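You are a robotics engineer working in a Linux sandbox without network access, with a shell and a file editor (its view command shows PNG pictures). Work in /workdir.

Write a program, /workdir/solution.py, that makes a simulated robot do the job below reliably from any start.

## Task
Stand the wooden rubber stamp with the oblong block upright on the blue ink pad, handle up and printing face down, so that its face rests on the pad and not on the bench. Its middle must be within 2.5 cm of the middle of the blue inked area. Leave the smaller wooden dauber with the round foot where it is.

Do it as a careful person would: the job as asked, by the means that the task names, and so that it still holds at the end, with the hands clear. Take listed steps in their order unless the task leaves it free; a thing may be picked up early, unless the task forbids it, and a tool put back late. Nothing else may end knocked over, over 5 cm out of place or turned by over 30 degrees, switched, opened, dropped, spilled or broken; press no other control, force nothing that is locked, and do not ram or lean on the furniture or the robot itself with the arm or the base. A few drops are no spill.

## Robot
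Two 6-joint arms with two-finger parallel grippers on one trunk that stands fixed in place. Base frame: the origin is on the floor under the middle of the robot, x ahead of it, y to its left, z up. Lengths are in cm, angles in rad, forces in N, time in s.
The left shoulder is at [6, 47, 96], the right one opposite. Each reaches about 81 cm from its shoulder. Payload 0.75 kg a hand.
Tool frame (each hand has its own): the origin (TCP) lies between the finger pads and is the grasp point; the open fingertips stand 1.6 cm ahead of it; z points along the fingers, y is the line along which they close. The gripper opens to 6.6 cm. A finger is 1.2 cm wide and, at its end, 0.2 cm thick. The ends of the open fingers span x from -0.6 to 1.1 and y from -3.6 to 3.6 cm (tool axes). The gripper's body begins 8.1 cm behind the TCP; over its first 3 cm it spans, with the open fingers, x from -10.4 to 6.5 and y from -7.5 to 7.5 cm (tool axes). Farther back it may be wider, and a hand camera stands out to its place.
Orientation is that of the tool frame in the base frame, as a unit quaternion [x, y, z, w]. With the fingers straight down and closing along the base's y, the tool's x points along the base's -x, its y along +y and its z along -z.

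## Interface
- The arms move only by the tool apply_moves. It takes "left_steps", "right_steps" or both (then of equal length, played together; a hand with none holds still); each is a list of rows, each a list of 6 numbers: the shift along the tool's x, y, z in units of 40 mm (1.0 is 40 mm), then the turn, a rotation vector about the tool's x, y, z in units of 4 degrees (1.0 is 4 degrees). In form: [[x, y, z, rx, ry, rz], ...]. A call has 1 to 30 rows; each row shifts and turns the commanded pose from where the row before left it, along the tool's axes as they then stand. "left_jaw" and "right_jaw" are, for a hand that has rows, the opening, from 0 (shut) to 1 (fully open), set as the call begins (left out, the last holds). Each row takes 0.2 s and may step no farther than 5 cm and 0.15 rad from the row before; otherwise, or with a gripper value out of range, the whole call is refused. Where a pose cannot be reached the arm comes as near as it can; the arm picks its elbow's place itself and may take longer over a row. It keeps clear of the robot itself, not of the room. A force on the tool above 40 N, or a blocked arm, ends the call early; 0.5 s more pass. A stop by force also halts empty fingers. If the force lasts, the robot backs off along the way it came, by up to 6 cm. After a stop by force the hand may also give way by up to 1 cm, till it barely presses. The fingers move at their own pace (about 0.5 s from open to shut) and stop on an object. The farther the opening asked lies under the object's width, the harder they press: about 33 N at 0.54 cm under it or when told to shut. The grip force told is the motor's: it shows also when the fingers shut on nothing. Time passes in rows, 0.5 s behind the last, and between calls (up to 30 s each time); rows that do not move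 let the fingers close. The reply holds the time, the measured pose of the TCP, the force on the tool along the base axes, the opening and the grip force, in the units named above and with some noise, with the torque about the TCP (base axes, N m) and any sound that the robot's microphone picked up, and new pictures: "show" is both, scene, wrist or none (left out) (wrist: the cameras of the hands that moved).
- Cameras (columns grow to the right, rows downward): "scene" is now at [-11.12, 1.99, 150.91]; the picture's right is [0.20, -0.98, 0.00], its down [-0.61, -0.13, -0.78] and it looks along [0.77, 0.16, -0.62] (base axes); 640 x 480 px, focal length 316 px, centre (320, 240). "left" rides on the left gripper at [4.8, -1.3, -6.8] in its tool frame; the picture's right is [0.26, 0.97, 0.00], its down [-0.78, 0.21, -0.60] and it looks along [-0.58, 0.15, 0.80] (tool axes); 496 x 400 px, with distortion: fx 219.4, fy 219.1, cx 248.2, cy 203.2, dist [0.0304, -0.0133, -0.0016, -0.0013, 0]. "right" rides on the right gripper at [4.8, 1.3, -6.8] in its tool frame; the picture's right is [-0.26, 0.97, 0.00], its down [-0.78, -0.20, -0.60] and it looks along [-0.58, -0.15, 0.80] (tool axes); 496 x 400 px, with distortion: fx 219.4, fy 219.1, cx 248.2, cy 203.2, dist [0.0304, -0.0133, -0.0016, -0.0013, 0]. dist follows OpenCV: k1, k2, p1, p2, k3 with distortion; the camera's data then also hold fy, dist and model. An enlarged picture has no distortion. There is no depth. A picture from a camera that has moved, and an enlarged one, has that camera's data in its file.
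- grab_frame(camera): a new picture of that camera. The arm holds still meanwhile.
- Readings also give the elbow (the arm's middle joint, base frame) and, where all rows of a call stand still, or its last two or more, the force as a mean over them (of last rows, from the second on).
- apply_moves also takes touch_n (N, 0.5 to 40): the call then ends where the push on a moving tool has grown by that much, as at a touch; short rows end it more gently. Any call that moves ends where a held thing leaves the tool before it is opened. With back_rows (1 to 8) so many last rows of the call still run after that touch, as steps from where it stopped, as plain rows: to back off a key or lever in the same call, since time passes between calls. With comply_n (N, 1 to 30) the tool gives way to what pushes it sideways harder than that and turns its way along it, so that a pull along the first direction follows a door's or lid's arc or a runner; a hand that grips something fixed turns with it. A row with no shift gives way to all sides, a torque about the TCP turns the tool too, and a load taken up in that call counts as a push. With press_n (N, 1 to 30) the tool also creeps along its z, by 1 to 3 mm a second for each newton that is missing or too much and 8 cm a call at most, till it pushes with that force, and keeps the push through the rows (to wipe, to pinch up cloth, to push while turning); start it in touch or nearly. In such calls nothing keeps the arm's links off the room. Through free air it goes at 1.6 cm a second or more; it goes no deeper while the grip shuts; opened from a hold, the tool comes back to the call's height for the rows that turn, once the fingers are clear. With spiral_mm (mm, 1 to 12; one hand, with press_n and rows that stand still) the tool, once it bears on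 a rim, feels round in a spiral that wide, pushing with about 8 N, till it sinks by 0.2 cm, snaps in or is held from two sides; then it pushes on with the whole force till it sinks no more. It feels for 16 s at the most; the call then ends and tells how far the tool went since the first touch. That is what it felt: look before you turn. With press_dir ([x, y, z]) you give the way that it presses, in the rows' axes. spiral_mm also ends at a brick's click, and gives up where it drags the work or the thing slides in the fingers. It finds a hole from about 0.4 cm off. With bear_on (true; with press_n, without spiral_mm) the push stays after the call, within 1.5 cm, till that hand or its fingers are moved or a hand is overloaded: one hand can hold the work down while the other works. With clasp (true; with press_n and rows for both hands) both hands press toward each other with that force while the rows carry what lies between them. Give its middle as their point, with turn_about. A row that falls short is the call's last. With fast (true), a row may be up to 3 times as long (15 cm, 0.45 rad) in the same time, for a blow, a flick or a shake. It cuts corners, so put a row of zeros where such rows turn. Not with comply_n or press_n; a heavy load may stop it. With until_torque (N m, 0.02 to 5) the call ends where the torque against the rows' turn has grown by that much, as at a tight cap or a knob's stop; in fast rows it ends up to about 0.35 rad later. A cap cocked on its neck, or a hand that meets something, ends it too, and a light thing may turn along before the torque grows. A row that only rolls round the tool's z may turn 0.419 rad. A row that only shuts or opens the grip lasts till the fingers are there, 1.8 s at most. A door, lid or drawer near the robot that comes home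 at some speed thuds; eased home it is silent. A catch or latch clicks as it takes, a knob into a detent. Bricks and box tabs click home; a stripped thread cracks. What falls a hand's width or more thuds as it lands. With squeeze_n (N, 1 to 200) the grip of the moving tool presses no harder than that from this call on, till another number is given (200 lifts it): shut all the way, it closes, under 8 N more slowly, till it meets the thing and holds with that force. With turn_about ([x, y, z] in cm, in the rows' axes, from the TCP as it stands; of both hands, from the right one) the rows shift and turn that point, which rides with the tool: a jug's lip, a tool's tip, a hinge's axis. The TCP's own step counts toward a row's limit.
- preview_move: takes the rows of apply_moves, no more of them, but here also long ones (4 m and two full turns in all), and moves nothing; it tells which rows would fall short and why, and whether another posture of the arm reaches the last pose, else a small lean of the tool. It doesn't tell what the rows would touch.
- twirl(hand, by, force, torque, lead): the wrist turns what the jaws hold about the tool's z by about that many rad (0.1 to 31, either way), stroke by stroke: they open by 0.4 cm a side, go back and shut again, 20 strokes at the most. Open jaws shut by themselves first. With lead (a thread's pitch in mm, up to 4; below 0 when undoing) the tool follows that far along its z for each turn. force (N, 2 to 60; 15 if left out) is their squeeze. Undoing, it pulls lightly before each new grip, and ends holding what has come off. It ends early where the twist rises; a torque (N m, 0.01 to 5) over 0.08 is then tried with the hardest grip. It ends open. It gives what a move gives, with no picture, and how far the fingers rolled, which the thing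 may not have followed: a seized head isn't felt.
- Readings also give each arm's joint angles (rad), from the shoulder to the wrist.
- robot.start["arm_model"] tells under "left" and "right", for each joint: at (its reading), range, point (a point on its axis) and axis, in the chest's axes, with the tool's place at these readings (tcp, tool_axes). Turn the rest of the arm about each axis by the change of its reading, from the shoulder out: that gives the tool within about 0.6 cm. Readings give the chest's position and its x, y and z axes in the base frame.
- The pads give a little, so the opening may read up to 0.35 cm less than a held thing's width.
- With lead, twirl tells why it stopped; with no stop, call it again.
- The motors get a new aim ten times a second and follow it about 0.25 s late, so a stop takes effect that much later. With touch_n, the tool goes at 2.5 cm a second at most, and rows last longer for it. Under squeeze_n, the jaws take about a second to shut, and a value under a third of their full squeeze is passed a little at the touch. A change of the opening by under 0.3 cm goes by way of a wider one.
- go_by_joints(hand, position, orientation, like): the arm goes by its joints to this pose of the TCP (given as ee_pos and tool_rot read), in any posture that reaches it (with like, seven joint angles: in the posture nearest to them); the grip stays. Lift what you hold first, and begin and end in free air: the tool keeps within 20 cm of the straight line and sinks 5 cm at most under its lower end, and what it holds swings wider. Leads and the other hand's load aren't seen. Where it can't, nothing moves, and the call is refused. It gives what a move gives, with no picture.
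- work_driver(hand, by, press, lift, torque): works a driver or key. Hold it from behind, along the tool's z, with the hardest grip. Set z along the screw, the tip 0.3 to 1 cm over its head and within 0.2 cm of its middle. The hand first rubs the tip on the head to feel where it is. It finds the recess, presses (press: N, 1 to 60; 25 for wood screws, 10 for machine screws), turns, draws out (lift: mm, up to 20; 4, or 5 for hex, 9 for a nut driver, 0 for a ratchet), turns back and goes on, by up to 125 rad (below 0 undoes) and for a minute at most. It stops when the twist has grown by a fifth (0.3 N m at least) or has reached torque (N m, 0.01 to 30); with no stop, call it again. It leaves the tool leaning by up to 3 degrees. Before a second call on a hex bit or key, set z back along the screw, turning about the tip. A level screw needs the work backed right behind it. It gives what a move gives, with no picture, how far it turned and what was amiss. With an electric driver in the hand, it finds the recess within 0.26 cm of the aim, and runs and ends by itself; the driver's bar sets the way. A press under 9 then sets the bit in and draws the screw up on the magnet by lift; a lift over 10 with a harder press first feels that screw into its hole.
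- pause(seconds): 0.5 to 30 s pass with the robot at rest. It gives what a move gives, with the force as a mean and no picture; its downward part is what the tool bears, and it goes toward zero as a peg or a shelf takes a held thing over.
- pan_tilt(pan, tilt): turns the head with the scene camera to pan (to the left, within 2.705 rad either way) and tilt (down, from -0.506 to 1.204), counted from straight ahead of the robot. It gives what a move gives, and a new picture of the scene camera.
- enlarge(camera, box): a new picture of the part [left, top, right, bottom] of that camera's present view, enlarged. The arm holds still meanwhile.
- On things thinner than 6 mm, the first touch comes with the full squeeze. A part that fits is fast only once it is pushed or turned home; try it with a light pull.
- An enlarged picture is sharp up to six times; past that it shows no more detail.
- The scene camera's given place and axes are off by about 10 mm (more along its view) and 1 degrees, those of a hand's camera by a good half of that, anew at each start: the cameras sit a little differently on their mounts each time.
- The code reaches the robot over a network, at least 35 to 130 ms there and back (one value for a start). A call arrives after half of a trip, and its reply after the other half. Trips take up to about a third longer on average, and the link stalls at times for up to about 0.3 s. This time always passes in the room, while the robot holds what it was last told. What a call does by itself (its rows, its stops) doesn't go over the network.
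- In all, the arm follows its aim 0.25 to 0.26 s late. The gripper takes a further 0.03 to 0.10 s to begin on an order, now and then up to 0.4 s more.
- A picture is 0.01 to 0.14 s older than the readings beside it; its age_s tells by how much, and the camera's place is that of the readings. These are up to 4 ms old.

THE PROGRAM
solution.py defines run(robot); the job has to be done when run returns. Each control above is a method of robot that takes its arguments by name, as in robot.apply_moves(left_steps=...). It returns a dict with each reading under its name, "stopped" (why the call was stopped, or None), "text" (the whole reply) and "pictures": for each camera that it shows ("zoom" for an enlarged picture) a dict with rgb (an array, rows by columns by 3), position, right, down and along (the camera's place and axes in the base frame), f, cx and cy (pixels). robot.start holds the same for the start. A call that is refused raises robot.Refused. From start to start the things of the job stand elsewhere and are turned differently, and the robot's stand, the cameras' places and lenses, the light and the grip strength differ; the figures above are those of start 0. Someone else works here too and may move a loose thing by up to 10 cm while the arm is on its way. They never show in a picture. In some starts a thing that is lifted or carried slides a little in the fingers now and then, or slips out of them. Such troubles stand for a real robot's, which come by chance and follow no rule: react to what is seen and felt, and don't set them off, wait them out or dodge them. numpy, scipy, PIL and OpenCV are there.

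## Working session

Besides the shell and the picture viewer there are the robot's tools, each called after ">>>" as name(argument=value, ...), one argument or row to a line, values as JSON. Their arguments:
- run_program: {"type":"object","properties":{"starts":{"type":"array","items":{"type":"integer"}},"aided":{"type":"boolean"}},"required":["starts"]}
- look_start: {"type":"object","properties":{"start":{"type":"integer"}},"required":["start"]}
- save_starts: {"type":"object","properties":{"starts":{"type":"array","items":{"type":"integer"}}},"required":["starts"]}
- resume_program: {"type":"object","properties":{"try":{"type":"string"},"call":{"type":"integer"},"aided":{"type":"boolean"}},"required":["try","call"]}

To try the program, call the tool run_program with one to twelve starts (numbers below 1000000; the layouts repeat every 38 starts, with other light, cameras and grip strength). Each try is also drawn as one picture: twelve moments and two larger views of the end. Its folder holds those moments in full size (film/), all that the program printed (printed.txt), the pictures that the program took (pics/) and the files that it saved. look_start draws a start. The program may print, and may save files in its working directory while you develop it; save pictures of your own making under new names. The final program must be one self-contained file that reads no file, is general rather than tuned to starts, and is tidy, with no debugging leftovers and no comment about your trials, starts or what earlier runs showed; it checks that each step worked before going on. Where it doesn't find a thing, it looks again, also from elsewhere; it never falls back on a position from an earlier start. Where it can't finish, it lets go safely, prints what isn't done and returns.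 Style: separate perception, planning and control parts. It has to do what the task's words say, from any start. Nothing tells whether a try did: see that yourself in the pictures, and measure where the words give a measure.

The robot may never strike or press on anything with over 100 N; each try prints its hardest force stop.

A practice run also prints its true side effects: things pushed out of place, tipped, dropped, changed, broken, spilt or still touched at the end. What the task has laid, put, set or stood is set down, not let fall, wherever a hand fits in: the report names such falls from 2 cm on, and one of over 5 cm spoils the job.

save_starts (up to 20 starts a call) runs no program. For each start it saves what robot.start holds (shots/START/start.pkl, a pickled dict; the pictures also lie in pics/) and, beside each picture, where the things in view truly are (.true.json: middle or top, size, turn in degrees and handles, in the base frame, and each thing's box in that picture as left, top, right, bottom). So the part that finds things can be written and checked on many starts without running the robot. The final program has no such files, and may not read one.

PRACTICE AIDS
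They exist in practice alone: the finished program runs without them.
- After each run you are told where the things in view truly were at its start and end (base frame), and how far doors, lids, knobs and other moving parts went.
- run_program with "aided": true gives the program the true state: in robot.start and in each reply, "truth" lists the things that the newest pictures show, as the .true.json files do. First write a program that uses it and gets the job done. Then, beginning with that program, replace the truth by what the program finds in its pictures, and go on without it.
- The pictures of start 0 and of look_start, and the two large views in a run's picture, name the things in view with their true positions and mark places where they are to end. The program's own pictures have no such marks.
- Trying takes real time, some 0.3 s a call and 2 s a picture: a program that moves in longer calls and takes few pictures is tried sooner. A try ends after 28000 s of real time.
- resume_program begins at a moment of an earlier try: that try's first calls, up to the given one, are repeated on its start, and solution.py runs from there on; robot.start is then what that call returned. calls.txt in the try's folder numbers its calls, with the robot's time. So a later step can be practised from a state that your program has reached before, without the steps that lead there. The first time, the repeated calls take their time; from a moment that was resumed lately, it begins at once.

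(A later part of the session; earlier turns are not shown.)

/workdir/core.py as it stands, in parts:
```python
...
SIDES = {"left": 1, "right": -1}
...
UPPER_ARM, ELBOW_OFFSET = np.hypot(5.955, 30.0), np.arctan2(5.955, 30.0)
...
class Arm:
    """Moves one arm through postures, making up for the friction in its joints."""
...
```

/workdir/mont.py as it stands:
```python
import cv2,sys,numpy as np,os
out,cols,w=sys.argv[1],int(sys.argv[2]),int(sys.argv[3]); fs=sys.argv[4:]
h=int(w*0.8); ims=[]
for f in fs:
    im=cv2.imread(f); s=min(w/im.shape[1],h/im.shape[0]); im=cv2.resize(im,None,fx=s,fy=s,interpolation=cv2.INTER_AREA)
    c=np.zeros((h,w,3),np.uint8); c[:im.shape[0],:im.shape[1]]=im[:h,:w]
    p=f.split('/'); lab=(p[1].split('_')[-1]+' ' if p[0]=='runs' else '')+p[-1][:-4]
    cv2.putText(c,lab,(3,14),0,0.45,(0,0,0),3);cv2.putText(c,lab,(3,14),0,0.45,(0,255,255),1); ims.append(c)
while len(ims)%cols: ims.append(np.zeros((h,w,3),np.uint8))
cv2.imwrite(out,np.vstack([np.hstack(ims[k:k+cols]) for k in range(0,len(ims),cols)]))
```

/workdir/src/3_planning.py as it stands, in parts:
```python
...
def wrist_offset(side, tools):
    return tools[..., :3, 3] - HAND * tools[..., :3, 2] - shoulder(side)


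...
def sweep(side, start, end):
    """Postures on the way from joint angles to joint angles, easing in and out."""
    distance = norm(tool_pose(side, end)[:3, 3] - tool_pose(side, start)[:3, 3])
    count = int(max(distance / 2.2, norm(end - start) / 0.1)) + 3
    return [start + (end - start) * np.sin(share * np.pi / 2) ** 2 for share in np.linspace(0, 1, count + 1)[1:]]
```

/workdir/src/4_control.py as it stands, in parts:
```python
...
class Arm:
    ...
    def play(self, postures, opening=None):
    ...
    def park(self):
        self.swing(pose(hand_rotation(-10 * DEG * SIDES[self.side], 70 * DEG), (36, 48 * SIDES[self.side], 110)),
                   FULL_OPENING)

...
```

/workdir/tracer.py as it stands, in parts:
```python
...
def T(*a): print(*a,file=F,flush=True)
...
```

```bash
        view = self.arm.look()
        self.sight("stamp", STAMP, self.scene.stamp, self.leg.grasp.pinch, view, view.wood(), shift, trust)

    def hover(self):
        """Look at the stamp from a hand's breadth away, and plan again with the slack so found."""
        for attempt in range(3):
            self.travel(self.grasp_pose(10, 2.5), self.leg.grasp.opening)
            self.sight_stamp(3.2, 0.8)
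            before, hovering = self.arm, self.grasp_pose(10, 2.5)
            if attempt < 2:
                self.leg = self.planner.next_leg(self.failures, self.leg.side) or self.leg
            if self.arm is not before:
                before.park()
            elif norm(self.grasp_pose(10, 2.5)[:3, 3] - hovering[:3, 3]) < 4:
                return

    def approach(self):
        self.arm.set_opening(self.leg.grasp.opening)
        for back, up, tolerance in APPROACH:
            target = self.grasp_pose(back, up)
            for _ in range(4):
                self.arm.glide(target)
                self.sight_stamp(1.0, 0.25 * up)
                miss = norm(self.arm.tool[:3, 3] - target[:3, 3])
                if miss < tolerance:
                    break
            if miss > 2.5 * tolerance:
                raise Setback("the hand does not get to the stamp")

    def take(self):
        held = inv(self.leg.grasp.grip)
        self.arm.set_opening(0)
        if abs(self.arm.opening - self.leg.grasp.width + 0.15) > 0.55:
            raise Setback("the fingers missed the stamp")
        self.held = held
        self.arm.rise(3.5)

    def check_hold(self):
        """Measure how the stamp sits in the fingers; gives the view with the stamp masked."""
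        view = self.arm.look()
        seen = track_held(view, self.held, self.leg.grasp.pinch)
        if self.arm.opening < 0.8:
            self.held = None
            raise Setback("the stamp slipped out of the fingers")
        if seen.match < 0.7:
            raise Setback("the stamp sits oddly in the fingers")
        self.held = seen.frame
        view.hide(STAMP.parts, self.held, 0.3)
        return view

    def placement(self, **options):
        placement = self.planner.placement(self.leg.side, inv(self.held), self.leg.grasp.width, **options)
        if placement is None:
            raise Setback("no place is within reach with this hold")
        return placement

    def carry(self):
        """Bring the stamp over its place, till it hangs there as it is to rest."""
        view = self.check_hold()
        placement = self.placement()
        if placement.on_pad:
            self.travel(self.planner.pad_viewpoint(self.leg.side, placement, view))
            view = self.check_hold()
            self.sight("pad", INK, self.scene.pad, np.zeros(3), view, view.ink(), 2.5, 0.7)
        for _ in range(5):
            placement = self.placement(near=placement.tool, on_pad=(placement.on_pad,))
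            above = shifted(placement.tool, 2.5 * Z)
            change = inv(self.arm.tool) @ above
            if norm(change[:3, 3]) < 0.8 and norm(rotvec_of(change[:3, :3])) < 5 * DEG:
                break
            self.travel(above)
            self.check_hold()
        return placement

    def set_down(self, placement):
        for height in (1.7, 1.1):
            self.arm.glide(shifted(placement.tool, height * Z), 0.3)
        self.touch_down(placement.tool[2, 3])

    def touch_down(self, height):
        """Sink in small steps till the arm stops following; that is expected with the tool at the height."""
        arm, shortfall = self.arm, 0.0
        while shortfall < (0.4 if arm.tool[2, 3] < height + 0.8 else 1.0):
            before = arm.tool[2, 3]
            if before < height - 2.5:
                break
            arm.creep(-0.3 * Z)
            shortfall = max(0.0, shortfall + 0.26 - (before - arm.tool[2, 3]))
        arm.creep(shortfall * Z)

    def let_go(self):
        arm = self.arm
        arm.set_opening(self.leg.grasp.opening)
        self.held = None
        arm.rise(2.5)
        arm.glide(shifted(arm.tool, 4 * Z - 4 * arm.tool[:3, 2]), 1.2)

    def break_off(self):
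        """Put down what is held, as safely as can be, and lift the hand clear."""
        arm = self.arm
        if self.held is not None and arm.opening > 0.8:
            with suppress(Setback):
                arm.rise(1.5)
                placement = self.placement(on_pad=(False,))
                self.travel(shifted(placement.tool, 2.5 * Z))
            with suppress(Setback):
                air = self.planner.clearance(placed(arm.tool @ self.held, STAMP_POINTS), self.scene.bench.heights)
                self.set_down(Placement(shifted(arm.tool, -air * Z), False, 0))
        for _ in range(3):
            with suppress(Setback):
                self.let_go()
                return


def run(robot):
    arms = {side: Arm(robot, side) for side in SIDES}
    slacks = {side: arm.slack for side, arm in arms.items()}
    surveyor = Surveyor(robot, arms)
    for arm in arms.values():
        arm.calibrate()
        arm.park()
    failures, touch_ups = [], 0
    for round_number in range(MOST_ROUNDS + 1):
        scene = surveyor.survey()
        if scene is None:
            print("Not done: the stamp or the ink pad is nowhere to be seen.")
            return
        touch_ups += scene.standing
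        finished = scene.done or (scene.standing and touch_ups > 1) or round_number == MOST_ROUNDS
        planner = None if finished else Planner(scene, slacks)
        leg = planner and planner.next_leg(failures)
        if not leg:
            break
        transfer = Transfer(arms, planner, leg, failures)
        try:
            transfer.carry_out()
            failures = []
        except Setback as setback:
            print(f"Starting over: {setback}.")
            failures.append(transfer.leg)
            transfer.break_off()
        transfer.arm.park()
    if scene.standing:
        print(f"Done: the stamp stands on the pad, {scene.offset:.1f} cm from the middle of the ink.")
    else:
        print("Not done: the stamp could not be stood on the ink pad.")
EOF
python - <<'EOF'
p=open('/workdir/src/2_perception.py').read()
p=p.replace('''    def outline(self, mask):''','''    def visible(self, points):
        pixels = np.rint(self.project(points)).astype(int)
        inside = np.clip(pixels, 0, self.size - 1)
        return (pixels == inside).all(axis=1) & ~self.hidden[inside[:, 1], inside[:, 0]]

    def outline(self, mask):''')
p=p.replace('''    @property
    def overhang(self):
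        """How far the printing face reaches beyond the ink."""
        return (np.abs(placed(inv(self.pad) @ self.stamp, RUBBER)[:, :2]) - INK_HALF).max()

''','').replace('self.overhang < 0.2','overhang(self.pad, self.stamp) < 0.2')
p=p.replace('''@dataclass
class Scene:''','''def overhang(pad, stamp):
    """How far the printing face reaches beyond the ink."""
    return (np.abs(placed(inv(pad) @ stamp, RUBBER)[:, :2]) - INK_HALF).max()


@dataclass
class Scene:''')
open('/workdir/src/2_perception.py','w').write(p)
g=open('/workdir/src/1_geometry.py').read()
g=g.replace('from dataclasses import dataclass\n','from contextlib import suppress\nfrom dataclasses import dataclass\nfrom itertools import product\n').replace('STAMP_MIDDLE = np','BLOCK_THICKNESS = 1.65\nSTAMP_MIDDLE = np')
open('/workdir/src/1_geometry.py','w').write(g)
EOF
cat > build.sh <<'EOF'
#!/bin/bash
# build core.py from the parts; "final" makes it solution.py, otherwise the tracing wrapper is used
cd /workdir
python - <<'PY'
import glob
open('core.py','w').write('\n\n\n'.join(open(f).read().strip('\n') for f in sorted(glob.glob('src/[0-9]_*.py')))+'\n')
PY
if [ "$1" = final ]; then cp core.py solution.py; else cp wrapper.py solution.py; fi
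python -c "import core"
EOF
chmod +x build.sh
cat > wrapper.py <<'EOF'
import sys; sys.path.insert(0,'/workdir')
import tracer
def run(robot): tracer.run(robot)
EOF
cat > tracer.py <<'EOF'
"""dev only: wraps core with tracing"""
import pickle,time,functools,traceback,cv2,numpy as np
import core
from core import *
np.set_printoptions(precision=2,suppress=True,linewidth=200)
F=None;ST={'n':0,'truth':None,'k':0}
def T(*a): print(*a,file=F,flush=True)
def eul(t):
    z=t[:3,2];az=heading(z);dip=np.arcsin(-z[2]);r=rotvec_of(hand_rotation(az,dip).T@t[:3,:3])[2]
    return '%s az%.0f dip%.0f roll%.0f'%(t[:3,3],az/DEG,dip/DEG,r/DEG)
def sdesc(s): return 'mid %s yaw %.0f tilt %.0f roll %.0f'%(placed(s,STAMP_MIDDLE),nearest_rest(s)[1]/DEG,lean(s)/DEG,np.arcsin(s[2,0])/DEG)
class Log:
    def __init__(s,robot): s._r=robot;s.start=robot.start;s.Refused=robot.Refused;s.log=[('start',{},robot.start)]
    def __getattr__(s,n):
        f=getattr(s._r,n)
        def g(**kw):
            r=f(**kw);s.log.append((n,kw,r));ST['n']+=1
            if n=='apply_moves':
                sd='left' if 'left_steps' in kw else 'right'
                extra=[l for l in r['text'].split('\n') if not l.startswith(('left_','right_','left joints allow','right joints allow','chest','clock','head'))]
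                T('      #%d t%.1f %s rows%d p%s F%s w%.2f/%.0f'%(ST['n'],r['clock'],sd[0],len(kw[sd+'_steps']),r[sd+'_ee_pos'],np.round(r[sd+'_ft_force']).astype(int),r[sd+'_gripper_width'],r[sd+'_finger_force']),extra or '')
            for t in r.get('truth') or []:
                if t['name']=='rubber stamp':
                    d=(t['centre'],t['yaw'],t['tilt'],t['foot_top_z'][0])
                    if d!=ST['truth']: T('      TRUE stamp',*d);ST['truth']=d
                if t['name']=='ink pad' and 'top' in t and (t['top'],t['yaw'])!=ST.get('pad'): ST['pad']=(t['top'],t['yaw']);T('      TRUE pad',*ST['pad'])
            return r
        return g
def hook(owner,name,after=None,before=None):
    f=getattr(owner,name)
    @functools.wraps(f)
    def g(*a,**k):
        if before: before(*a,**k)
        t=time.process_time();r=f(*a,**k);ST['dt']=time.process_time()-t
        if after: after(r,*a,**k)
        return r
    setattr(owner,name,g)
def overlay(view,shape,frame,mask,guess=None):
    im=np.clip(view.image[...,::-1],0,255).astype(np.uint8).copy()
    for m,c in ((view.hidden,(255,128,0)),(mask,(0,0,255)),(view.cover(shape.parts,frame),(0,255,0))):
        b=border(m);im[b[:,1],b[:,0]]=c
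    cv2.imwrite('ov_%03d%s.jpg'%(ST['n'],'' if shape is STAMP else 'p'),im)
def a_track(r,view,shape,mask,guess,*a):
    if ST.get('inheld'): return
    p=KNOB if shape is STAMP else np.zeros(3)
    T('    track#%d %s match %.3f at %s jump %s twist %s'%(ST['n'],'stamp' if shape is STAMP else 'pad',r.match,placed(r.frame,p),placed(r.frame,p)-placed(guess,p),rotvec_of(r.frame[:3,:3]@guess[:3,:3].T)/DEG));overlay(view,shape,r.frame,mask)
def a_held(r,view,held,pinch):
    ST['inheld']=0
    T('    held#%d match %.3f pinch %s twist %s'%(ST['n'],r.match,placed(r.frame,pinch),rotvec_of(r.frame[:3,:3]@held[:3,:3].T)/DEG));overlay(view,STAMP,r.frame,view.wood())
def a_leg(r,self,*a,**k):
    if r is None: return T('  LEG none')
    p=self.placement(r.side,r.grasp.grip,r.grasp.width)
    T('  LEG %s %s cost %.1f (grasp %.1f) open %.1f %s -> %s %s [%.1fs]'%(r.side,'knob' if r.grasp.width>2 else 'block',r.cost,r.grasp.cost,r.grasp.opening,eul(self.scene.stamp@r.grasp.tool),'PAD' if p.on_pad else 'relay',eul(p.tool),ST['dt']))
def install():
    hook(core,'track',a_track);hook(core,'track_held',a_held,lambda *a:ST.update(inheld=1))
    hook(core,'calibrate_mount',lambda r,v:T('  mount',None if r is None else r[:3,3]-v[0].frame[:3,3]))
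    hook(core,'locate_pad',lambda r,v,s:T('  pad match %.3f'%r.match,r.frame[:3,3],'yaw %.0f'%(heading(r.frame[:3,0])/DEG)))
    hook(core,'locate_stamp',lambda r,v,s,p:(T('  STAMP match %.3f'%r.match,sdesc(r.frame)),overlay(v,STAMP,r.frame,v.wood())))
    hook(Planner,'__init__',lambda r,s,*a:T('  planner %d relays [%.1fs]'%(len(s.relays),ST['dt'])))
    hook(Planner,'next_leg',a_leg)
    hook(Slack,'learn',lambda r,s,*a:T('    slack',s.shift,rotvec_of(s.rotation)/DEG))
    hook(Transfer,'placement',lambda r,s,**k:T('    placement %s cost %.1f %s; stamp now %s'%('PAD' if r.on_pad else 'relay',r.cost,eul(r.tool),sdesc(s.arm.tool@s.held))))
    hook(Arm,'play',lambda r,s,p,*a,**k:T('        err',s.reading[:3,3]-tool_pose(s.side,p[-1])[:3,3],'dq',np.round((s.joints-p[-1])*1e3).astype(int),'way',s.way,'lag',np.round(s.lag[s.way,range(6)]*1e3).astype(int)))
    for n in ('hover','approach','take','carry','set_down','let_go','break_off'): hook(Transfer,n,before=lambda *a,n=n,**k:T('  --',n))
    hook(Transfer,'touch_down',lambda r,s,h:T('    touched at %.2f'%(s.arm.tool[2,3]-h)))
    core.print=lambda *a:(print(*a),T('PRINT',*a))
def run(robot):
    global F
    F=open('trace.txt','w');install();robot=Log(robot)
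    try: core.run(robot)
    except BaseException:
        T(traceback.format_exc());raise
    finally: pickle.dump(robot.log,open('log.pkl','wb'))
EOF
./build.sh; df -h /workdir | tail -1; cat > tmp/t9.py <<'EOF'
import sys;sys.path.insert(0,'/workdir')
import tracer,glob
from tracer import *
tracer.F=sys.stdout
hook(Planner,'next_leg',a_leg)
for d in sorted(glob.glob('runs/006_*')):
    log=pickle.load(open(d+'/log.pkl','rb'));vs=[]
    for i in (-3,-2,-1): vs.append(View(log[i][2]['pictures']['zoom'],camera_pose(log[i][2]['pictures']['zoom']),vs[0].cast if vs else None))
    ps=candidate_spots(vs[0],vs[0].ink(),86.4,4,70);ss=candidate_spots(vs[0],vs[0].wood(),87,5,50)
    pad=locate_pad(vs[2],ps[0]);st=locate_stamp(vs[1],ss[0],pad.frame)
    t=time.time();P=Planner(Scene(pad.frame,st.frame,BenchMap(vs[0],pad.frame,st.frame)),{s:Slack() for s in SIDES})
    print(d,sdesc(st.frame),pad.frame[:3,3],round(heading(pad.frame[:3,0])/DEG),len(P.relays),'%.1fs'%(time.time()-t));P.next_leg()
EOF
python tmp/t9.py
```

```text
/dev/vda        252G  1.9G   80G   3% /
runs/006_start1 mid [59.43 -2.87 87.73] yaw 62 tilt 93 roll 3 [59.73 -4.05 86.04] 94 2040 0.9s
  LEG left knob cost 3.6 (grasp 0.5) open 5.2 [57.08 -1.63 88.35] az-24 dip50 roll-0 -> PAD [59.04 -3.73 92.56] az-26 dip37 roll175 [2.4s]
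runs/006_start11 mid [63.92 -5.98 87.46] yaw -1 tilt 90 roll -0 [64.66 11.74 87.24] -72 1390 0.4s
  LEG right block cost 5.2 (grasp 0.2) open 4.2 [61.19 -9.03 88.06] az3 dip45 roll0 -> relay [60.28 -7.07 88.06] az45 dip45 roll-0 [0.3s]
runs/006_start13 mid [67.12 -5.31 86.89] yaw 1 tilt 86 roll -1 [59.65 -2.73 86.41] -76 1557 0.6s
  LEG none
runs/006_start14 mid [57.08 -4.88 88.58] yaw 1 tilt 82 roll 11 [57.16 -2.37 87.34] -12 1484 0.6s
  LEG left knob cost 5.5 (grasp 2.2) open 5.2 [56.84 -2.22 89.62] az-65 dip45 roll-0 -> PAD [56.52 -2.19 94.03] az-26 dip48 roll143 [0.9s]
runs/006_start16 mid [ 59.58 -14.87  87.98] yaw -5 tilt 86 roll -1 [53.54 -5.5  87.48] -130 2037 0.8s
  LEG none
runs/006_start18 mid [70.06 -2.33 86.82] yaw -0 tilt 90 roll 0 [67.29 15.49 86.57] -148 1258 0.4s
  LEG right block cost 7.7 (grasp 1.3) open 4.2 [67.33 -5.5  87.67] az16 dip37 roll-0 -> relay [63.24 -7.11 87.66] az45 dip37 roll-0 [0.1s]
runs/006_start24 mid [64.56  4.26 88.28] yaw 1 tilt 90 roll 0 [73.49 17.72 88.07] 97 1667 0.6s
  LEG left knob cost 4.3 (grasp 1.9) open 5.2 [64.44  6.75 88.8 ] az-65 dip45 roll0 -> PAD [73.   17.84 94.47] az-26 dip41 roll148 [0.6s]
runs/006_start25 mid [54.5  -9.06 86.92] yaw 57 tilt 96 roll 1 [53.72 -2.04 86.05] 165 1797 0.8s
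  LEG left knob cost 1.5 (grasp 0.7) open 4.3 [52.41 -7.64 87.14] az-41 dip41 roll-0 -> PAD [53.63 -1.54 92.44] az-76 dip42 roll-169 [0.2s]
runs/006_start27 mid [63.02 -5.27 85.98] yaw -5 tilt 90 roll -0 [64.74  7.14 85.74] 104 1560 0.7s
  LEG none
runs/006_start34 mid [55.91 11.28 87.49] yaw -5 tilt 73 roll -0 [59.16 16.72 86.33] 30 648 0.5s
  LEG left knob cost 0.1 (grasp 0.1) open 5.2 [56.11 13.68 88.67] az-95 dip45 roll-0 -> PAD [58.93 17.05 92.88] az-55 dip62 roll-180 [0.1s]
runs/006_start5 mid [58.04  5.81 86.38] yaw 1 tilt 71 roll -1 [59.61 13.14 85.13] 90 1056 0.6s
  LEG left knob cost 0.3 (grasp 0.2) open 5.2 [58.01  8.07 87.46] az-81 dip45 roll0 -> PAD [59.31 13.21 91.51] az-24 dip63 roll163 [0.1s]
runs/006_start7 mid [57.65 11.7  85.57] yaw -39 tilt 90 roll 0 [57.62 22.71 85.35] 129 1056 0.8s
  LEG left block cost 3.7 (grasp 0.2) open 4.2 [53.79 10.86 86.24] az-39 dip70 roll0 -> relay [57.42 35.07 86.26] az45 dip70 roll0 [1.1s]
```

```bash
cd /workdir && ls -la src solution.py core.py tracer.py && cat solution.py && ./build.sh && wc -l core.py
```

```text
-rw-r--r-- 1 agent agent 55317 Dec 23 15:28 core.py
-rw-r--r-- 1 agent agent    90 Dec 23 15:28 solution.py
-rw-r--r-- 1 agent agent  4930 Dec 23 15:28 tracer.py

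src:
total 68
drwxr-xr-x 2 agent agent  4096 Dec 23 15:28 .
drwxr-xr-x 9 agent agent  4096 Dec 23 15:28 ..
-rw-r--r-- 1 agent agent  5548 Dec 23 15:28 1_geometry.py
-rw-r--r-- 1 agent agent 20441 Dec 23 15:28 2_perception.py
-rw-r--r-- 1 agent agent 14770 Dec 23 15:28 3_planning.py
-rw-r--r-- 1 agent agent 14558 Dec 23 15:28 4_control.py
import sys; sys.path.insert(0,'/workdir')
import tracer
def run(robot): tracer.run(robot)
1220 core.py
```

>>> run_program(
  starts=[34,24,11],
  aided=true,
)

```text
start 34: the program ran to its end; ended at 81 s after 48 calls; force stops 0; side effects: none; picture: runs/007_start34/film.png
truly, at the start (base frame, cm): rubber stamp middle [56.2, 11.2, 87.4], turned -5.0 degrees; ink pad top [59.4, 16.5, 86.4], turned 30.0 degrees; surface plate middle [57.8, -6.0, 86.5], turned -90.0 degrees; ink pad middle [57.6, 19.6, 85.8], turned 30.0 degrees
truly, at the end (base frame, cm): rubber stamp middle [59.5, 16.4, 90.3], turned -134.0 degrees; ink pad top [59.4, 16.5, 86.4], turned 30.0 degrees
Done: the stamp stands on the pad, 0.2 cm from the middle of the ink.

start 24: the program ran to its end; ended at 80 s after 53 calls; force stops 0; side effects: none; picture: runs/007_start24/film.png
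truly, at the start (base frame, cm): rubber stamp middle [62.0, 3.1, 86.6], turned 0.0 degrees; ink pad top [70.6, 16.4, 86.4], turned 96.0 degrees
truly, at the end (base frame, cm): rubber stamp middle [70.6, 16.3, 90.3], turned -104.0 degrees; ink pad top [70.6, 16.4, 86.4], turned 96.0 degrees
truly, parts that move: press ram slides from 0 (shut) to 45 (open) mm: -0 at the start, -0 to -0 on the way, -0 at the end
Done: the stamp stands on the pad, 0.1 cm from the middle of the ink.

start 11: the program ran to its end; ended at 44 s after 27 calls; force stops 0; side effects: none; picture: runs/007_start11/film.png
truly, at the start (base frame, cm): rubber stamp middle [64.6, -6.0, 86.6], turned 0.0 degrees; ink pad top [65.0, 11.6, 86.4], turned -71.0 degrees
truly, at the end (base frame, cm): rubber stamp middle [70.0, 0.6, 86.6], turned 1.0 degrees; ink pad top [65.0, 11.6, 86.4], turned -71.0 degrees; surface plate middle [65.6, -26.0, 86.5], turned -90.0 degrees
Starting over: the stamp is not where it was.
Not done: the stamp could not be stood on the ink pad.
```

```bash
cd /workdir && cat runs/007_start24/trace.txt | cut -c1-190; grep -v '^      ' runs/007_start11/trace.txt | cut -c1-190
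```

```text
      #1 t3.7 l rows15 p[42.06, 32.04, 110.01] F[15 -7  9] w6.59/0 
      TRUE stamp [62.0, 3.1, 86.6] 0.0 89 84.9
      TRUE pad [70.6, 16.4, 86.4] 96.0
        err [0.06 0.04 0.01] dq [ 6 -3  4 -7 -7  3] way [1 0 1 0 0 1] lag [ 3 21 -8 -5  7  1]
      #3 t6.4 l rows10 p[37.84, 46.01, 110.15] F[12 -2  9] w6.59/0 
        err [-0.16  0.01  0.15] dq [  9  -6   1 -13   1  11] way [1 0 1 0 0 1] lag [ 11  15  -7 -18   8  12]
  mount [-0.15  0.3   0.48]
      #5 t8.2 l rows5 p[36.01, 48.06, 109.94] F[12  0  7] w6.59/0 
        err [ 0.01  0.06 -0.06] dq [ 2 -2  6 -1 -8 -1] way [1 0 1 0 1 1] lag [ 14  13  -1 -18  -5  11]
      #6 t13.0 r rows21 p[42.07, -32.1, 109.9] F[16  7  8] w6.59/0 
        err [ 0.07 -0.1  -0.1 ] dq [-11  -3   8  16 -11  -6] way [0 0 1 1 0 0] lag [-8 21 -4 14  3 -4]
      #8 t15.8 r rows10 p[37.81, -46.3, 109.92] F[11  1  8] w6.59/0 
        err [-0.19 -0.3  -0.08] dq [-17  -6  10  13  -4 -21] way [0 0 1 1 0 0] lag [-17  15   6  18  -1 -18]
  mount [-0.03 -0.4   0.42]
      #10 t17.5 r rows5 p[36.22, -48.11, 110.14] F[13  0  6] w6.59/0 
        err [ 0.22 -0.11  0.14] dq [ -9   0  -1  12 -10  -6] way [0 0 1 1 1 0] lag [-17  15   5  18  -7 -18]
  pad match 0.979 [73.52 17.92 87.97] yaw 96
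  STAMP match 0.942 mid [64.53  4.43 88.21] yaw 1 tilt 90 roll 0
  planner 1643 relays [0.5s]
  LEG left knob cost 4.1 (grasp 1.9) open 5.2 [64.41  6.93 88.72] az-65 dip45 roll0 -> PAD [73.03 18.04 94.37] az-26 dip41 roll148 [0.6s]
  -- hover
      #15 t27.1 l rows25 p[61.66, 13.64, 98.0] F[-26  10  -4] w5.21/0 
        err [ 0.22  0.3  -0.29] dq [  2   8 -10  19   7 -19] way [0 1 0 0 0 1] lag [ 5  3 -4  1 15 -8]
    track#16 stamp match 0.951 at [ 1.92 -3.   13.76] jump [ 0.45 -2.6   1.55] twist [ 0.5  -1.88 -2.67]
    slack [-2.02 -1.4  -1.73] [-2.12  0.96  1.25]
  LEG left knob cost 2.6 (grasp 1.3) open 5.2 [64.42  6.93 88.72] az-69 dip45 roll0 -> PAD [73.03 18.02 94.37] az-23 dip42 roll153 [0.5s]
  -- approach
      #17 t29.3 l rows4 p[61.66, 13.57, 98.03] F[-22   9  -2] w5.21/0 
      #18 t33.4 l rows17 p[61.5, 7.35, 91.19] F[-16   9   3] w5.21/0 
        err [-0.15 -0.16  0.08] dq [-3 -3  4  4 -4 -2] way [0 1 0 0 0 1] lag [  2   0   0   5  11 -10]
    track#19 stamp match 0.968 at [1.7  0.15 4.74] jump [-0.04 -0.03 -0.16] twist [ 1.39  0.39 -1.71]
    slack [-1.99 -1.32 -1.58] [-2.33  2.05  1.35]
      #20 t35.4 l rows6 p[62.09, 6.25, 88.47] F[-31  15   0] w5.21/0 
        err [-0.14  0.11 -0.14] dq [  2  -2   4   3   7 -10] way [0 1 0 1 1 0] lag [ 3 -2  4  1  2 -8]
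    track#21 stamp match 0.965 at [0.48 0.04 1.96] jump [-0.14 -0.07  0.02] twist [ 0.35  0.55 -1.06]
    slack [-2.01 -1.45 -1.49] [-2.3   2.3   1.46]
      #22 t37.0 l rows4 p[62.42, 5.5, 87.23] F[-24  14   3] w5.21/0 
        err [ 0.01  0.02 -0.  ] dq [-1  1  0  1  0  4] way [0 1 0 1 0 0] lag [ 2 -1  4  2 11 -4]
    track#23 stamp match 0.927 at [ 0.34 -0.18  0.12] jump [ 0.15 -0.17 -0.39] twist [-0.2   1.35  2.19]
    slack [-2.3  -1.15 -1.32] [-2.3   2.3   1.46]
      #24 t38.2 l rows2 p[62.15, 5.33, 87.06] F[ 34 -16  -1] w5.23/1 
        err [ 0.03 -0.45 -0.34] dq [ -6  20 -25   3  -1   0] way [1 0 1 0 0 1] lag [  8  33 -25   8   9 -10]
    track#25 stamp match 0.932 at [0.15 0.19 0.08] jump [-0.12  0.06  0.12] twist [-4.43  1.05 -1.87]
    slack [-2.19 -1.29 -1.32] [-2.3   2.3   1.46]
      #26 t39.4 l rows2 p[61.94, 5.4, 87.08] F[ 30 -17  -4] w5.23/1 
        err [-0.29 -0.24 -0.32] dq [-7 -2 11  0 -7  5] way [1 0 1 1 1 0] lag [  1  31 -14   2  -5   1]
    track#27 stamp match 0.935 at [0.04 0.4  0.22] jump [-0.02  0.04  0.04] twist [-4.79  0.95 -2.59]
    slack [-2.13 -1.31 -1.33] [-2.3   2.3   1.46]
      #28 t40.7 l rows2 p[62.04, 5.41, 87.4] F[-32  16   1] w5.21/0 
        err [-0.25 -0.21  0.01] dq [ -3   5 -11  -1  14  -6] way [1 1 0 1 1 0] lag [-2  4 -7  1  9 -5]
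    track#29 stamp match 0.943 at [0.21 0.34 0.55] jump [-0.06  0.03  0.12] twist [-1.9   0.49  1.26]
    slack [-2.06 -1.43 -1.37] [-2.3   2.3   1.46]
  -- take
      #30 t42.5 l rows4 p[62.15, 5.41, 87.39] F[ 4 -3  4] w2.83/32 
      TRUE stamp [62.0, 3.0, 86.6] 2.0 89 84.9
      #31 t44.3 l rows6 p[62.5, 5.41, 89.63] F[-7  3 -8] w2.83/33 
      TRUE stamp [62.3, 3.0, 88.8] 2.0 90 87.1
        err [ 0.03  0.14 -1.22] dq [  0  23 -10   9   7 -11] way [1 0 0 1 1 0] lag [ -2  44 -14  10  16 -16]
  -- carry
    held#32 match 0.977 pinch [0.18 0.06 0.57] twist [-0.81  1.62 -2.53]
    placement PAD cost 0.8 [73.03 18.15 94.43] az-28 dip44 roll155; stamp now mid [64.85  4.3  90.45] yaw 3 tilt 89 roll -1
      #33 t51.1 l rows30 p[62.96, 12.05, 97.54] F[ 23 -13   2] w2.83/33 
      TRUE stamp [63.4, 11.7, 95.3] -102.0 2 91.3
        err [-0.21 -0.17 -0.02] dq [ -1  -3   6 -23  -2   8] way [0 0 1 1 0 1] lag [  2  41  -8 -13   7  -2]
    held#34 match 0.980 pinch [0.33 0.06 0.44] twist [-0.32  0.47  0.7 ]
    track#34 pad match 0.983 at [-0.87 -9.03 11.19] jump [-0.67 -0.05 -0.26] twist [-0.56  3.04  0.1 ]
    slack [-3.1  -1.28 -1.87] [-2.86  0.26  1.89]
    placement PAD cost 0.3 [73.   18.09 94.25] az-27 dip44 roll154; stamp now mid [66.5  13.15 97.01] yaw -100 tilt 2 roll 0
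      #35 t53.7 l rows9 p[69.67, 16.76, 94.41] F[-30  13  -4] w2.83/33 
      TRUE stamp [70.1, 16.4, 92.2] -101.0 1 88.2
        err [-0.23 -0.05 -0.47] dq [  0  -4  21 -10 -12  -3] way [1 1 0 0 1 1] lag [-3  0  7 -2  4 -6]
    held#36 match 0.971 pinch [0.41 0.01 0.28] twist [-0.34  1.18 -3.23]
    placement PAD cost 0.5 [73.03 18.   94.1 ] az-28 dip46 roll158; stamp now mid [73.24 17.86 94.05] yaw -96 tilt 3 roll 3
  -- set_down
      #37 t55.1 l rows3 p[70.13, 16.89, 93.95] F[-31  14  -4] w2.83/34 
      TRUE stamp [70.6, 16.6, 91.7] -103.0 2 87.7
        err [0.2  0.17 0.02] dq [ 3  3 -8  6  0  0] way [1 1 0 1 1 1] lag [ 0  4 -1 -7  5 -5]
      #38 t56.5 l rows4 p[70.0, 16.79, 93.43] F[ 9 -3  6] w2.83/33 
      TRUE stamp [70.5, 16.5, 91.2] -104.0 2 87.1
        err [0.07 0.07 0.1 ] dq [ 1  2 -6 -1  3  6] way [0 1 1 0 0 1] lag [  2   6 -14  -2  10   1]
      #39 t57.7 l rows3 p[70.04, 16.79, 93.29] F[ 8 -3  6] w2.83/33 
      TRUE stamp [70.5, 16.5, 91.0] -104.0 2 87.0
      #40 t58.9 l rows3 p[69.98, 16.74, 92.83] F[10 -3  6] w2.83/33 
      TRUE stamp [70.4, 16.4, 90.6] -104.0 2 86.6
      #41 t60.1 l rows3 p[70.01, 16.68, 92.68] F[ 7 -2  7] w2.83/33 
      TRUE stamp [70.5, 16.4, 90.4] -104.0 2 86.4
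      #42 t61.4 l rows3 p[70.12, 16.64, 92.59] F[ 24 -10  10] w2.83/33 
      TRUE stamp [70.6, 16.3, 90.4] -104.0 2 86.4
      #43 t62.6 l rows3 p[70.16, 16.64, 92.57] F[ 24 -10  11] w2.83/33 
      TRUE stamp [70.6, 16.3, 90.3] -104.0 1 86.4
      #44 t63.8 l rows3 p[70.13, 16.65, 92.57] F[0 1 3] w2.83/33 
    touched at 0.34
  -- let_go
      #45 t65.4 l rows4 p[69.9, 16.65, 92.35] F[-2  0  2] w5.25/0 
      TRUE stamp [70.6, 16.3, 90.3] -104.0 0 86.4
      #46 t67.0 l rows5 p[69.95, 16.58, 94.43] F[ 24 -10  -2] w5.25/0 
        err [-0.06 -0.01 -0.41] dq [  0   2  11  -5 -11   0] way [0 0 1 0 0 1] lag [ 2 43 -3 -7 -1  1]
      #47 t69.2 l rows8 p[67.52, 17.89, 101.57] F[ 27 -12   2] w5.25/0 
        err [ 0.12 -0.07  0.39] dq [  2   0  -5 -10  -6  21] way [1 0 1 1 1 0] lag [  2  43  -8 -17  -2   4]
      #48 t75.8 l rows30 p[40.11, 46.85, 111.23] F[12  0  7] w6.59/0 
      #49 t78.0 l rows8 p[35.54, 48.19, 110.62] F[11  0  6] w6.59/0 
        err [-0.46  0.19  0.62] dq [  7 -28   8   0  -3  11] way [1 0 1 1 1 0] lag [  9  14   0 -16  -5  15]
  pad match 0.866 [73.52 17.91 87.95] yaw 96
  STAMP match 0.883 mid [73.46 17.81 91.95] yaw 77 tilt 2 roll 2
PRINT Done: the stamp stands on the pad, 0.1 cm from the middle of the ink.
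  mount [-0.03 -0.08  0.1 ]
  mount [ 0.75 -0.12 -0.9 ]
  pad match 0.982 [64.62 11.66 87.12] yaw -72
  STAMP match 0.949 mid [63.87 -6.08 87.35] yaw -1 tilt 90 roll 0
  planner 1439 relays [0.4s]
  LEG right block cost 5.2 (grasp 0.2) open 4.2 [61.13 -9.13 87.95] az3 dip45 roll-0 -> relay [60.28 -7.07 87.94] az45 dip45 roll-0 [0.3s]
  -- hover
    track#16 stamp match 0.921 at [-1.03  6.58 15.3 ] jump [-0.93  1.44  0.84] twist [-1.59 -3.21 -3.7 ]
    slack [ 1.14  1.07 -0.33] [-1.03 -2.62  3.  ]
  LEG right block cost 5.3 (grasp 0.2) open 4.2 [61.13 -9.13 87.95] az3 dip45 roll-0 -> relay [60.28 -7.07 87.94] az45 dip45 roll-0 [0.3s]
  -- approach
    track#19 stamp match 0.934 at [-4.35 10.88 11.13] jump [-3.76  6.57  3.75] twist [ 2.25 -4.05 -2.3 ]
PRINT Starting over: the stamp is not where it was.
  -- break_off
  -- let_go
  pad match 0.981 [64.68 11.67 87.07] yaw -72
  STAMP match 0.955 mid [69.61  0.42 87.29] yaw -0 tilt 90 roll -0
  planner 1473 relays [0.4s]
  LEG none
PRINT Not done: the stamp could not be stood on the ink pad.
```

View /workdir/runs/007_start24/film.png

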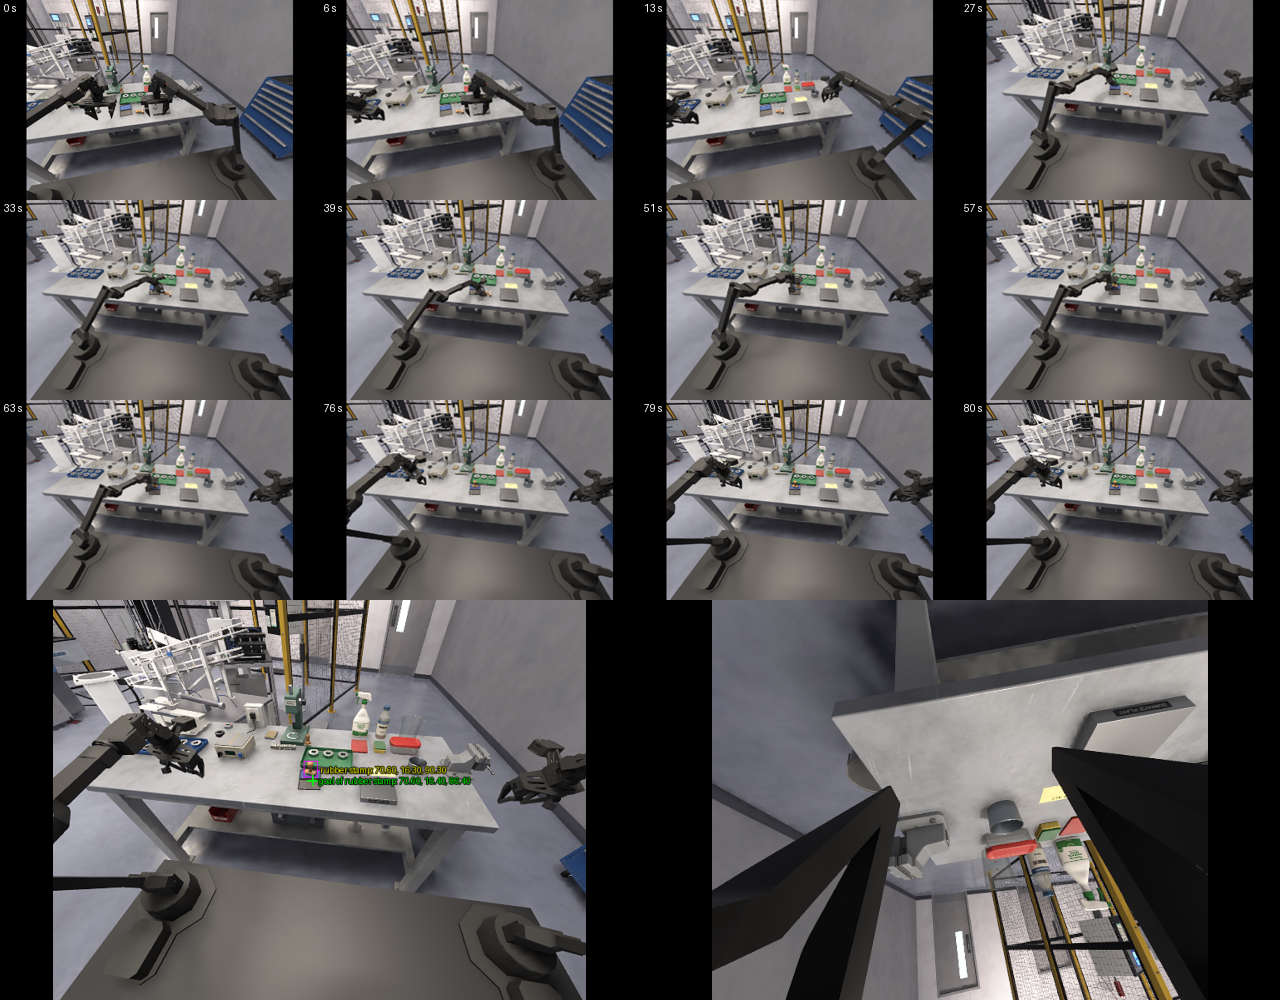

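```bash
cd /workdir && cat > solution.py <<'EOF'
import sys; sys.path.insert(0,'/workdir')
import tracer,core
from tracer import *
def probe(robot):
    core.FULL_REACH=60.3
    r=robot.pan_tilt(pan=0.05,tilt=0.75)
    for b in ([0,120,320,360],[320,120,640,360]):
        z=robot.enlarge(camera='scene',box=b)['pictures']['zoom'];T({k:(v if k!='rgb' else v.shape) for k,v in z.items()})
    for side in SIDES:
        a=Arm(robot,side);s=SIDES[side]
        for b in (0.8,0.6,0.5,0.42,0.36,0.3,0.25,0.2,0.25,0.3,0.36,0.42,0.5,0.6):
            q=np.array([-s*0.5,1.3-b/2-ELBOW_OFFSET,b+ELBOW_OFFSET,0,0.7,0])
            try: a.play(sweep(side,a.joints,q))
            except Setback as e: T('SETBACK',e)
            rep=robot.log[-1][2]
            T('>>',side,b,'bend %.3f reach %.2f'%(a.joints[2]-ELBOW_OFFSET,norm(wrist_offset(side,a.reading))),'F %.0f'%norm(rep[side+'_ft_force']))
        a.park()
def run(robot):
    core.run=probe;tracer.run(robot)
EOF
```

```text
(no output)
```

>>> run_program(
  starts=[24,11,13,16],
  aided=true,
)

```text
start 24: the program ran to its end; ended at 61 s after 33 calls; force stops 6, the hardest at 40 N; side effects: none; picture: runs/008_start24/film.png
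truly, at the start (base frame, cm): rubber stamp middle [62.0, 3.1, 86.6], turned 0.0 degrees; ink pad top [70.6, 16.4, 86.4], turned 96.0 degrees
truly, at the end (base frame, cm): rubber stamp middle [62.0, 3.1, 86.6], turned 0.0 degrees; ink pad top [70.6, 16.4, 86.4], turned 96.0 degrees
truly, parts that move: press ram slides from 0 (shut) to 45 (open) mm: -0 at the start, -0 to -0 on the way, -0 at the end

start 11: the program ran to its end; ended at 60 s after 33 calls; force stops 3, the hardest at 40 N; side effects: none; picture: runs/008_start11/film.png
truly, at the start (base frame, cm): rubber stamp middle [64.6, -6.0, 86.6], turned 0.0 degrees; ink pad top [65.0, 11.6, 86.4], turned -71.0 degrees
truly, at the end (base frame, cm): rubber stamp middle [64.6, -6.0, 86.6], turned 0.0 degrees; ink pad top [65.0, 11.6, 86.4], turned -71.0 degrees; surface plate middle [65.6, -26.0, 86.5], turned -90.0 degrees
truly, parts that move: pulse button slides from 0 (shut) to 4 (open) mm: -0 at the start, -0 to -0 on the way, -0 at the end; press ram slides from 0 (shut) to 45 (open) mm: -0 at the start, -0 to -0 on the way, -0 at the end

start 13: the program ran to its end; ended at 62 s after 33 calls; force stops 7, the hardest at 40 N; side effects: none; picture: runs/008_start13/film.png
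truly, at the start (base frame, cm): rubber stamp middle [67.0, -5.0, 86.8], turned 1.0 degrees; ink pad top [59.8, -2.4, 86.4], turned -77.0 degrees; ink pad middle [63.3, -1.6, 85.8], turned -77.0 degrees
truly, at the end (base frame, cm): rubber stamp middle [67.0, -5.0, 86.8], turned 1.0 degrees; ink pad top [59.8, -2.4, 86.4], turned -77.0 degrees
truly, parts that move: pulse button slides from 0 (shut) to 4 (open) mm: -0 at the start, -0 to -0 on the way, -0 at the end; press ram slides from 0 (shut) to 45 (open) mm: -0 at the start, -0 to -0 on the way, -0 at the end

start 16: the program ran to its end; ended at 61 s after 33 calls; force stops 4, the hardest at 40 N; side effects: none; picture: runs/008_start16/film.png
truly, at the start (base frame, cm): rubber stamp middle [58.0, -13.2, 86.8], turned -4.0 degrees; ink pad top [52.1, -3.9, 86.4], turned -129.0 degrees; ink pad middle [54.9, -6.2, 85.8], turned -129.0 degrees; surface plate middle [58.4, -26.0, 86.5], turned -90.0 degrees
truly, at the end (base frame, cm): rubber stamp middle [58.0, -13.2, 86.8], turned -4.0 degrees; ink pad top [52.1, -3.9, 86.4], turned -129.0 degrees; surface plate middle [58.4, -26.0, 86.5], turned -90.0 degrees
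truly, parts that move: press ram slides from 0 (shut) to 45 (open) mm: -0 at the start, -0 to -0 on the way, -0 at the end; spray bottle trigger turns from 0 (shut) to 20 (open) degrees: -0 at the start, -0 to -0 on the way, -0 at the end
```

```bash
cd /workdir && grep position runs/008_start24/trace.txt; paste <(grep '>>' runs/008_start24/trace.txt) <(grep '>>' runs/008_start11/trace.txt| cut -d' ' -f5-) <(grep '>>' runs/008_start13/trace.txt| cut -d' ' -f5-) <(grep '>>' runs/008_start16/trace.txt| cut -d' ' -f5-); grep -h SETBACK runs/008_*/trace.txt | cut -c1-250 | head
```

```text
{'position': array([-11.31,   0.47, 150.18]), 'right': array([ 0.05, -1.  ,  0.  ]), 'down': array([-0.68, -0.03, -0.73]), 'along': array([ 0.73,  0.04, -0.68]), 'f': 488.5, 'cx': 640.0, 'cy': 240.0, 'age_s': 0.03, 'rgb': (480, 640, 3)}
{'position': array([-11.31,   0.47, 150.18]), 'right': array([ 0.05, -1.  ,  0.  ]), 'down': array([-0.68, -0.03, -0.73]), 'along': array([ 0.73,  0.04, -0.68]), 'f': 488.5, 'cx': 0.0, 'cy': 240.0, 'age_s': 0.026, 'rgb': (480, 640, 3)}
>> left 0.8 bend 0.799 reach 55.79 F 10	0.792 reach 55.87 F 11	0.806 reach 55.71 F 10	0.806 reach 55.74 F 7
>> left 0.6 bend 0.603 reach 57.83 F 31	0.607 reach 57.79 F 30	0.603 reach 57.88 F 32	0.600 reach 57.88 F 32
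>> left 0.5 bend 0.493 reach 58.75 F 36	0.483 reach 58.81 F 35	0.490 reach 58.74 F 36	0.495 reach 58.73 F 12
>> left 0.42 bend 0.420 reach 59.24 F 4	0.427 reach 59.19 F 34	0.420 reach 59.22 F 36	0.431 reach 59.14 F 28
>> left 0.36 bend 0.356 reach 59.63 F 36	0.345 reach 59.65 F 35	0.357 reach 59.61 F 38	0.350 reach 59.65 F 38
>> left 0.3 bend 0.293 reach 59.89 F 36	0.298 reach 59.93 F 34	0.305 reach 59.82 F 30	0.305 reach 59.86 F 21
>> left 0.25 bend 0.246 reach 60.11 F 4	0.249 reach 60.10 F 33	0.247 reach 60.10 F 32	0.242 reach 60.10 F 35
>> left 0.2 bend 0.232 reach 60.14 F 36	0.137 reach 60.41 F 8	0.171 reach 60.34 F 29	0.209 reach 60.19 F 13
>> left 0.25 bend 0.260 reach 60.05 F 6	0.237 reach 60.14 F 8	0.239 reach 60.14 F 38	0.256 reach 60.08 F 26
>> left 0.3 bend 0.275 reach 59.98 F 34	0.308 reach 59.87 F 38	0.294 reach 59.91 F 33	0.286 reach 59.93 F 18
>> left 0.36 bend 0.300 reach 59.87 F 18	0.342 reach 59.68 F 28	0.335 reach 59.71 F 37	0.308 reach 59.83 F 35
>> left 0.42 bend 0.321 reach 59.78 F 31	0.369 reach 59.53 F 28	0.390 reach 59.38 F 36	0.331 reach 59.72 F 6
>> left 0.5 bend 0.375 reach 59.48 F 37	0.415 reach 59.25 F 36	0.429 reach 59.16 F 27	0.389 reach 59.42 F 32
>> left 0.6 bend 0.589 reach 57.97 F 35	0.628 reach 57.62 F 34	0.610 reach 57.73 F 19	0.582 reach 58.01 F 38
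>> right 0.8 bend 0.804 reach 55.73 F 6	0.799 reach 55.81 F 23	0.797 reach 55.84 F 26	0.794 reach 55.86 F 13
>> right 0.6 bend 0.600 reach 57.88 F 31	0.598 reach 57.89 F 9	0.602 reach 57.86 F 33	0.600 reach 57.86 F 28
>> right 0.5 bend 0.497 reach 58.71 F 32	0.500 reach 58.69 F 14	0.499 reach 58.68 F 34	0.485 reach 58.83 F 31
>> right 0.42 bend 0.390 reach 59.39 F 35	0.424 reach 59.23 F 33	0.425 reach 59.21 F 36	0.429 reach 59.16 F 29
>> right 0.36 bend 0.356 reach 59.62 F 33	0.338 reach 59.70 F 36	0.357 reach 59.61 F 17	0.342 reach 59.68 F 31
>> right 0.3 bend 0.298 reach 59.91 F 31	0.307 reach 59.85 F 33	0.303 reach 59.86 F 35	0.286 reach 59.96 F 29
>> right 0.25 bend 0.237 reach 60.12 F 33	0.253 reach 60.06 F 13	0.233 reach 60.16 F 10	0.230 reach 60.17 F 27
>> right 0.2 bend 0.212 reach 60.22 F 16	0.171 reach 60.35 F 6	0.193 reach 60.24 F 32	0.141 reach 60.40 F 16
>> right 0.25 bend 0.228 reach 60.15 F 23	0.258 reach 60.07 F 39	0.258 reach 60.07 F 25	0.214 reach 60.20 F 9
>> right 0.3 bend 0.322 reach 59.78 F 22	0.310 reach 59.84 F 26	0.294 reach 59.90 F 39	0.315 reach 59.84 F 22
>> right 0.36 bend 0.385 reach 59.46 F 3	0.352 reach 59.62 F 37	0.361 reach 59.58 F 18	0.369 reach 59.50 F 39
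>> right 0.42 bend 0.425 reach 59.19 F 32	0.429 reach 59.18 F 27	0.383 reach 59.44 F 37	0.410 reach 59.29 F 36
>> right 0.5 bend 0.506 reach 58.60 F 38	0.499 reach 58.69 F 8	0.429 reach 59.21 F 34	0.495 reach 58.74 F 34
>> right 0.6 bend 0.605 reach 57.81 F 36	0.595 reach 57.90 F 36	0.595 reach 57.92 F 35	0.614 reach 57.76 F 30
SETBACK stopped in row 2 (left hand): the force on the tool passed its limit at 40 N (the readings are from after the stop); the commanded pose is now the measured one
SETBACK stopped in row 3 (left hand): the force on the tool passed its limit at 40 N (the readings are from after the stop); the commanded pose is now the measured one
SETBACK stopped in row 4 (right hand): the force on the tool passed its limit at 40 N (the readings are from after the stop); the commanded pose is now the measured one
SETBACK stopped in row 4 (left hand): the force on the tool passed its limit at 40 N (the readings are from after the stop); the commanded pose is now the measured one
SETBACK stopped in row 3 (left hand): the force on the tool passed its limit at 40 N (the readings are from after the stop); the commanded pose is now the measured one
SETBACK stopped in row 3 (left hand): the force on the tool passed its limit at 40 N (the readings are from after the stop); the commanded pose is now the measured one
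SETBACK stopped in row 3 (left hand): the force on the tool passed its limit at 40 N (the readings are from after the stop); the commanded pose is now the measured one
SETBACK stopped in row 4 (right hand): the force on the tool passed its limit at 40 N (the readings are from after the stop); the commanded pose is now the measured one
SETBACK stopped in row 3 (right hand): the force on the tool passed its limit at 40 N (the readings are from after the stop); the commanded pose is now the measured one
SETBACK stopped in row 3 (right hand): the force on the tool passed its limit at 40 N (the readings are from after the stop); the commanded pose is now the measured one
```

```bash
cd /workdir && ./build.sh; python mont.py tmp/a.png 4 480 runs/007_start24/ov_0{16,19,21,23,25,32,34,34p,36,53}.jpg $(ls runs/007_start11/ov_016.jpg) $(ls runs/007_start34/ov_*.jpg | tail -1)
```

```text
(no output)
```

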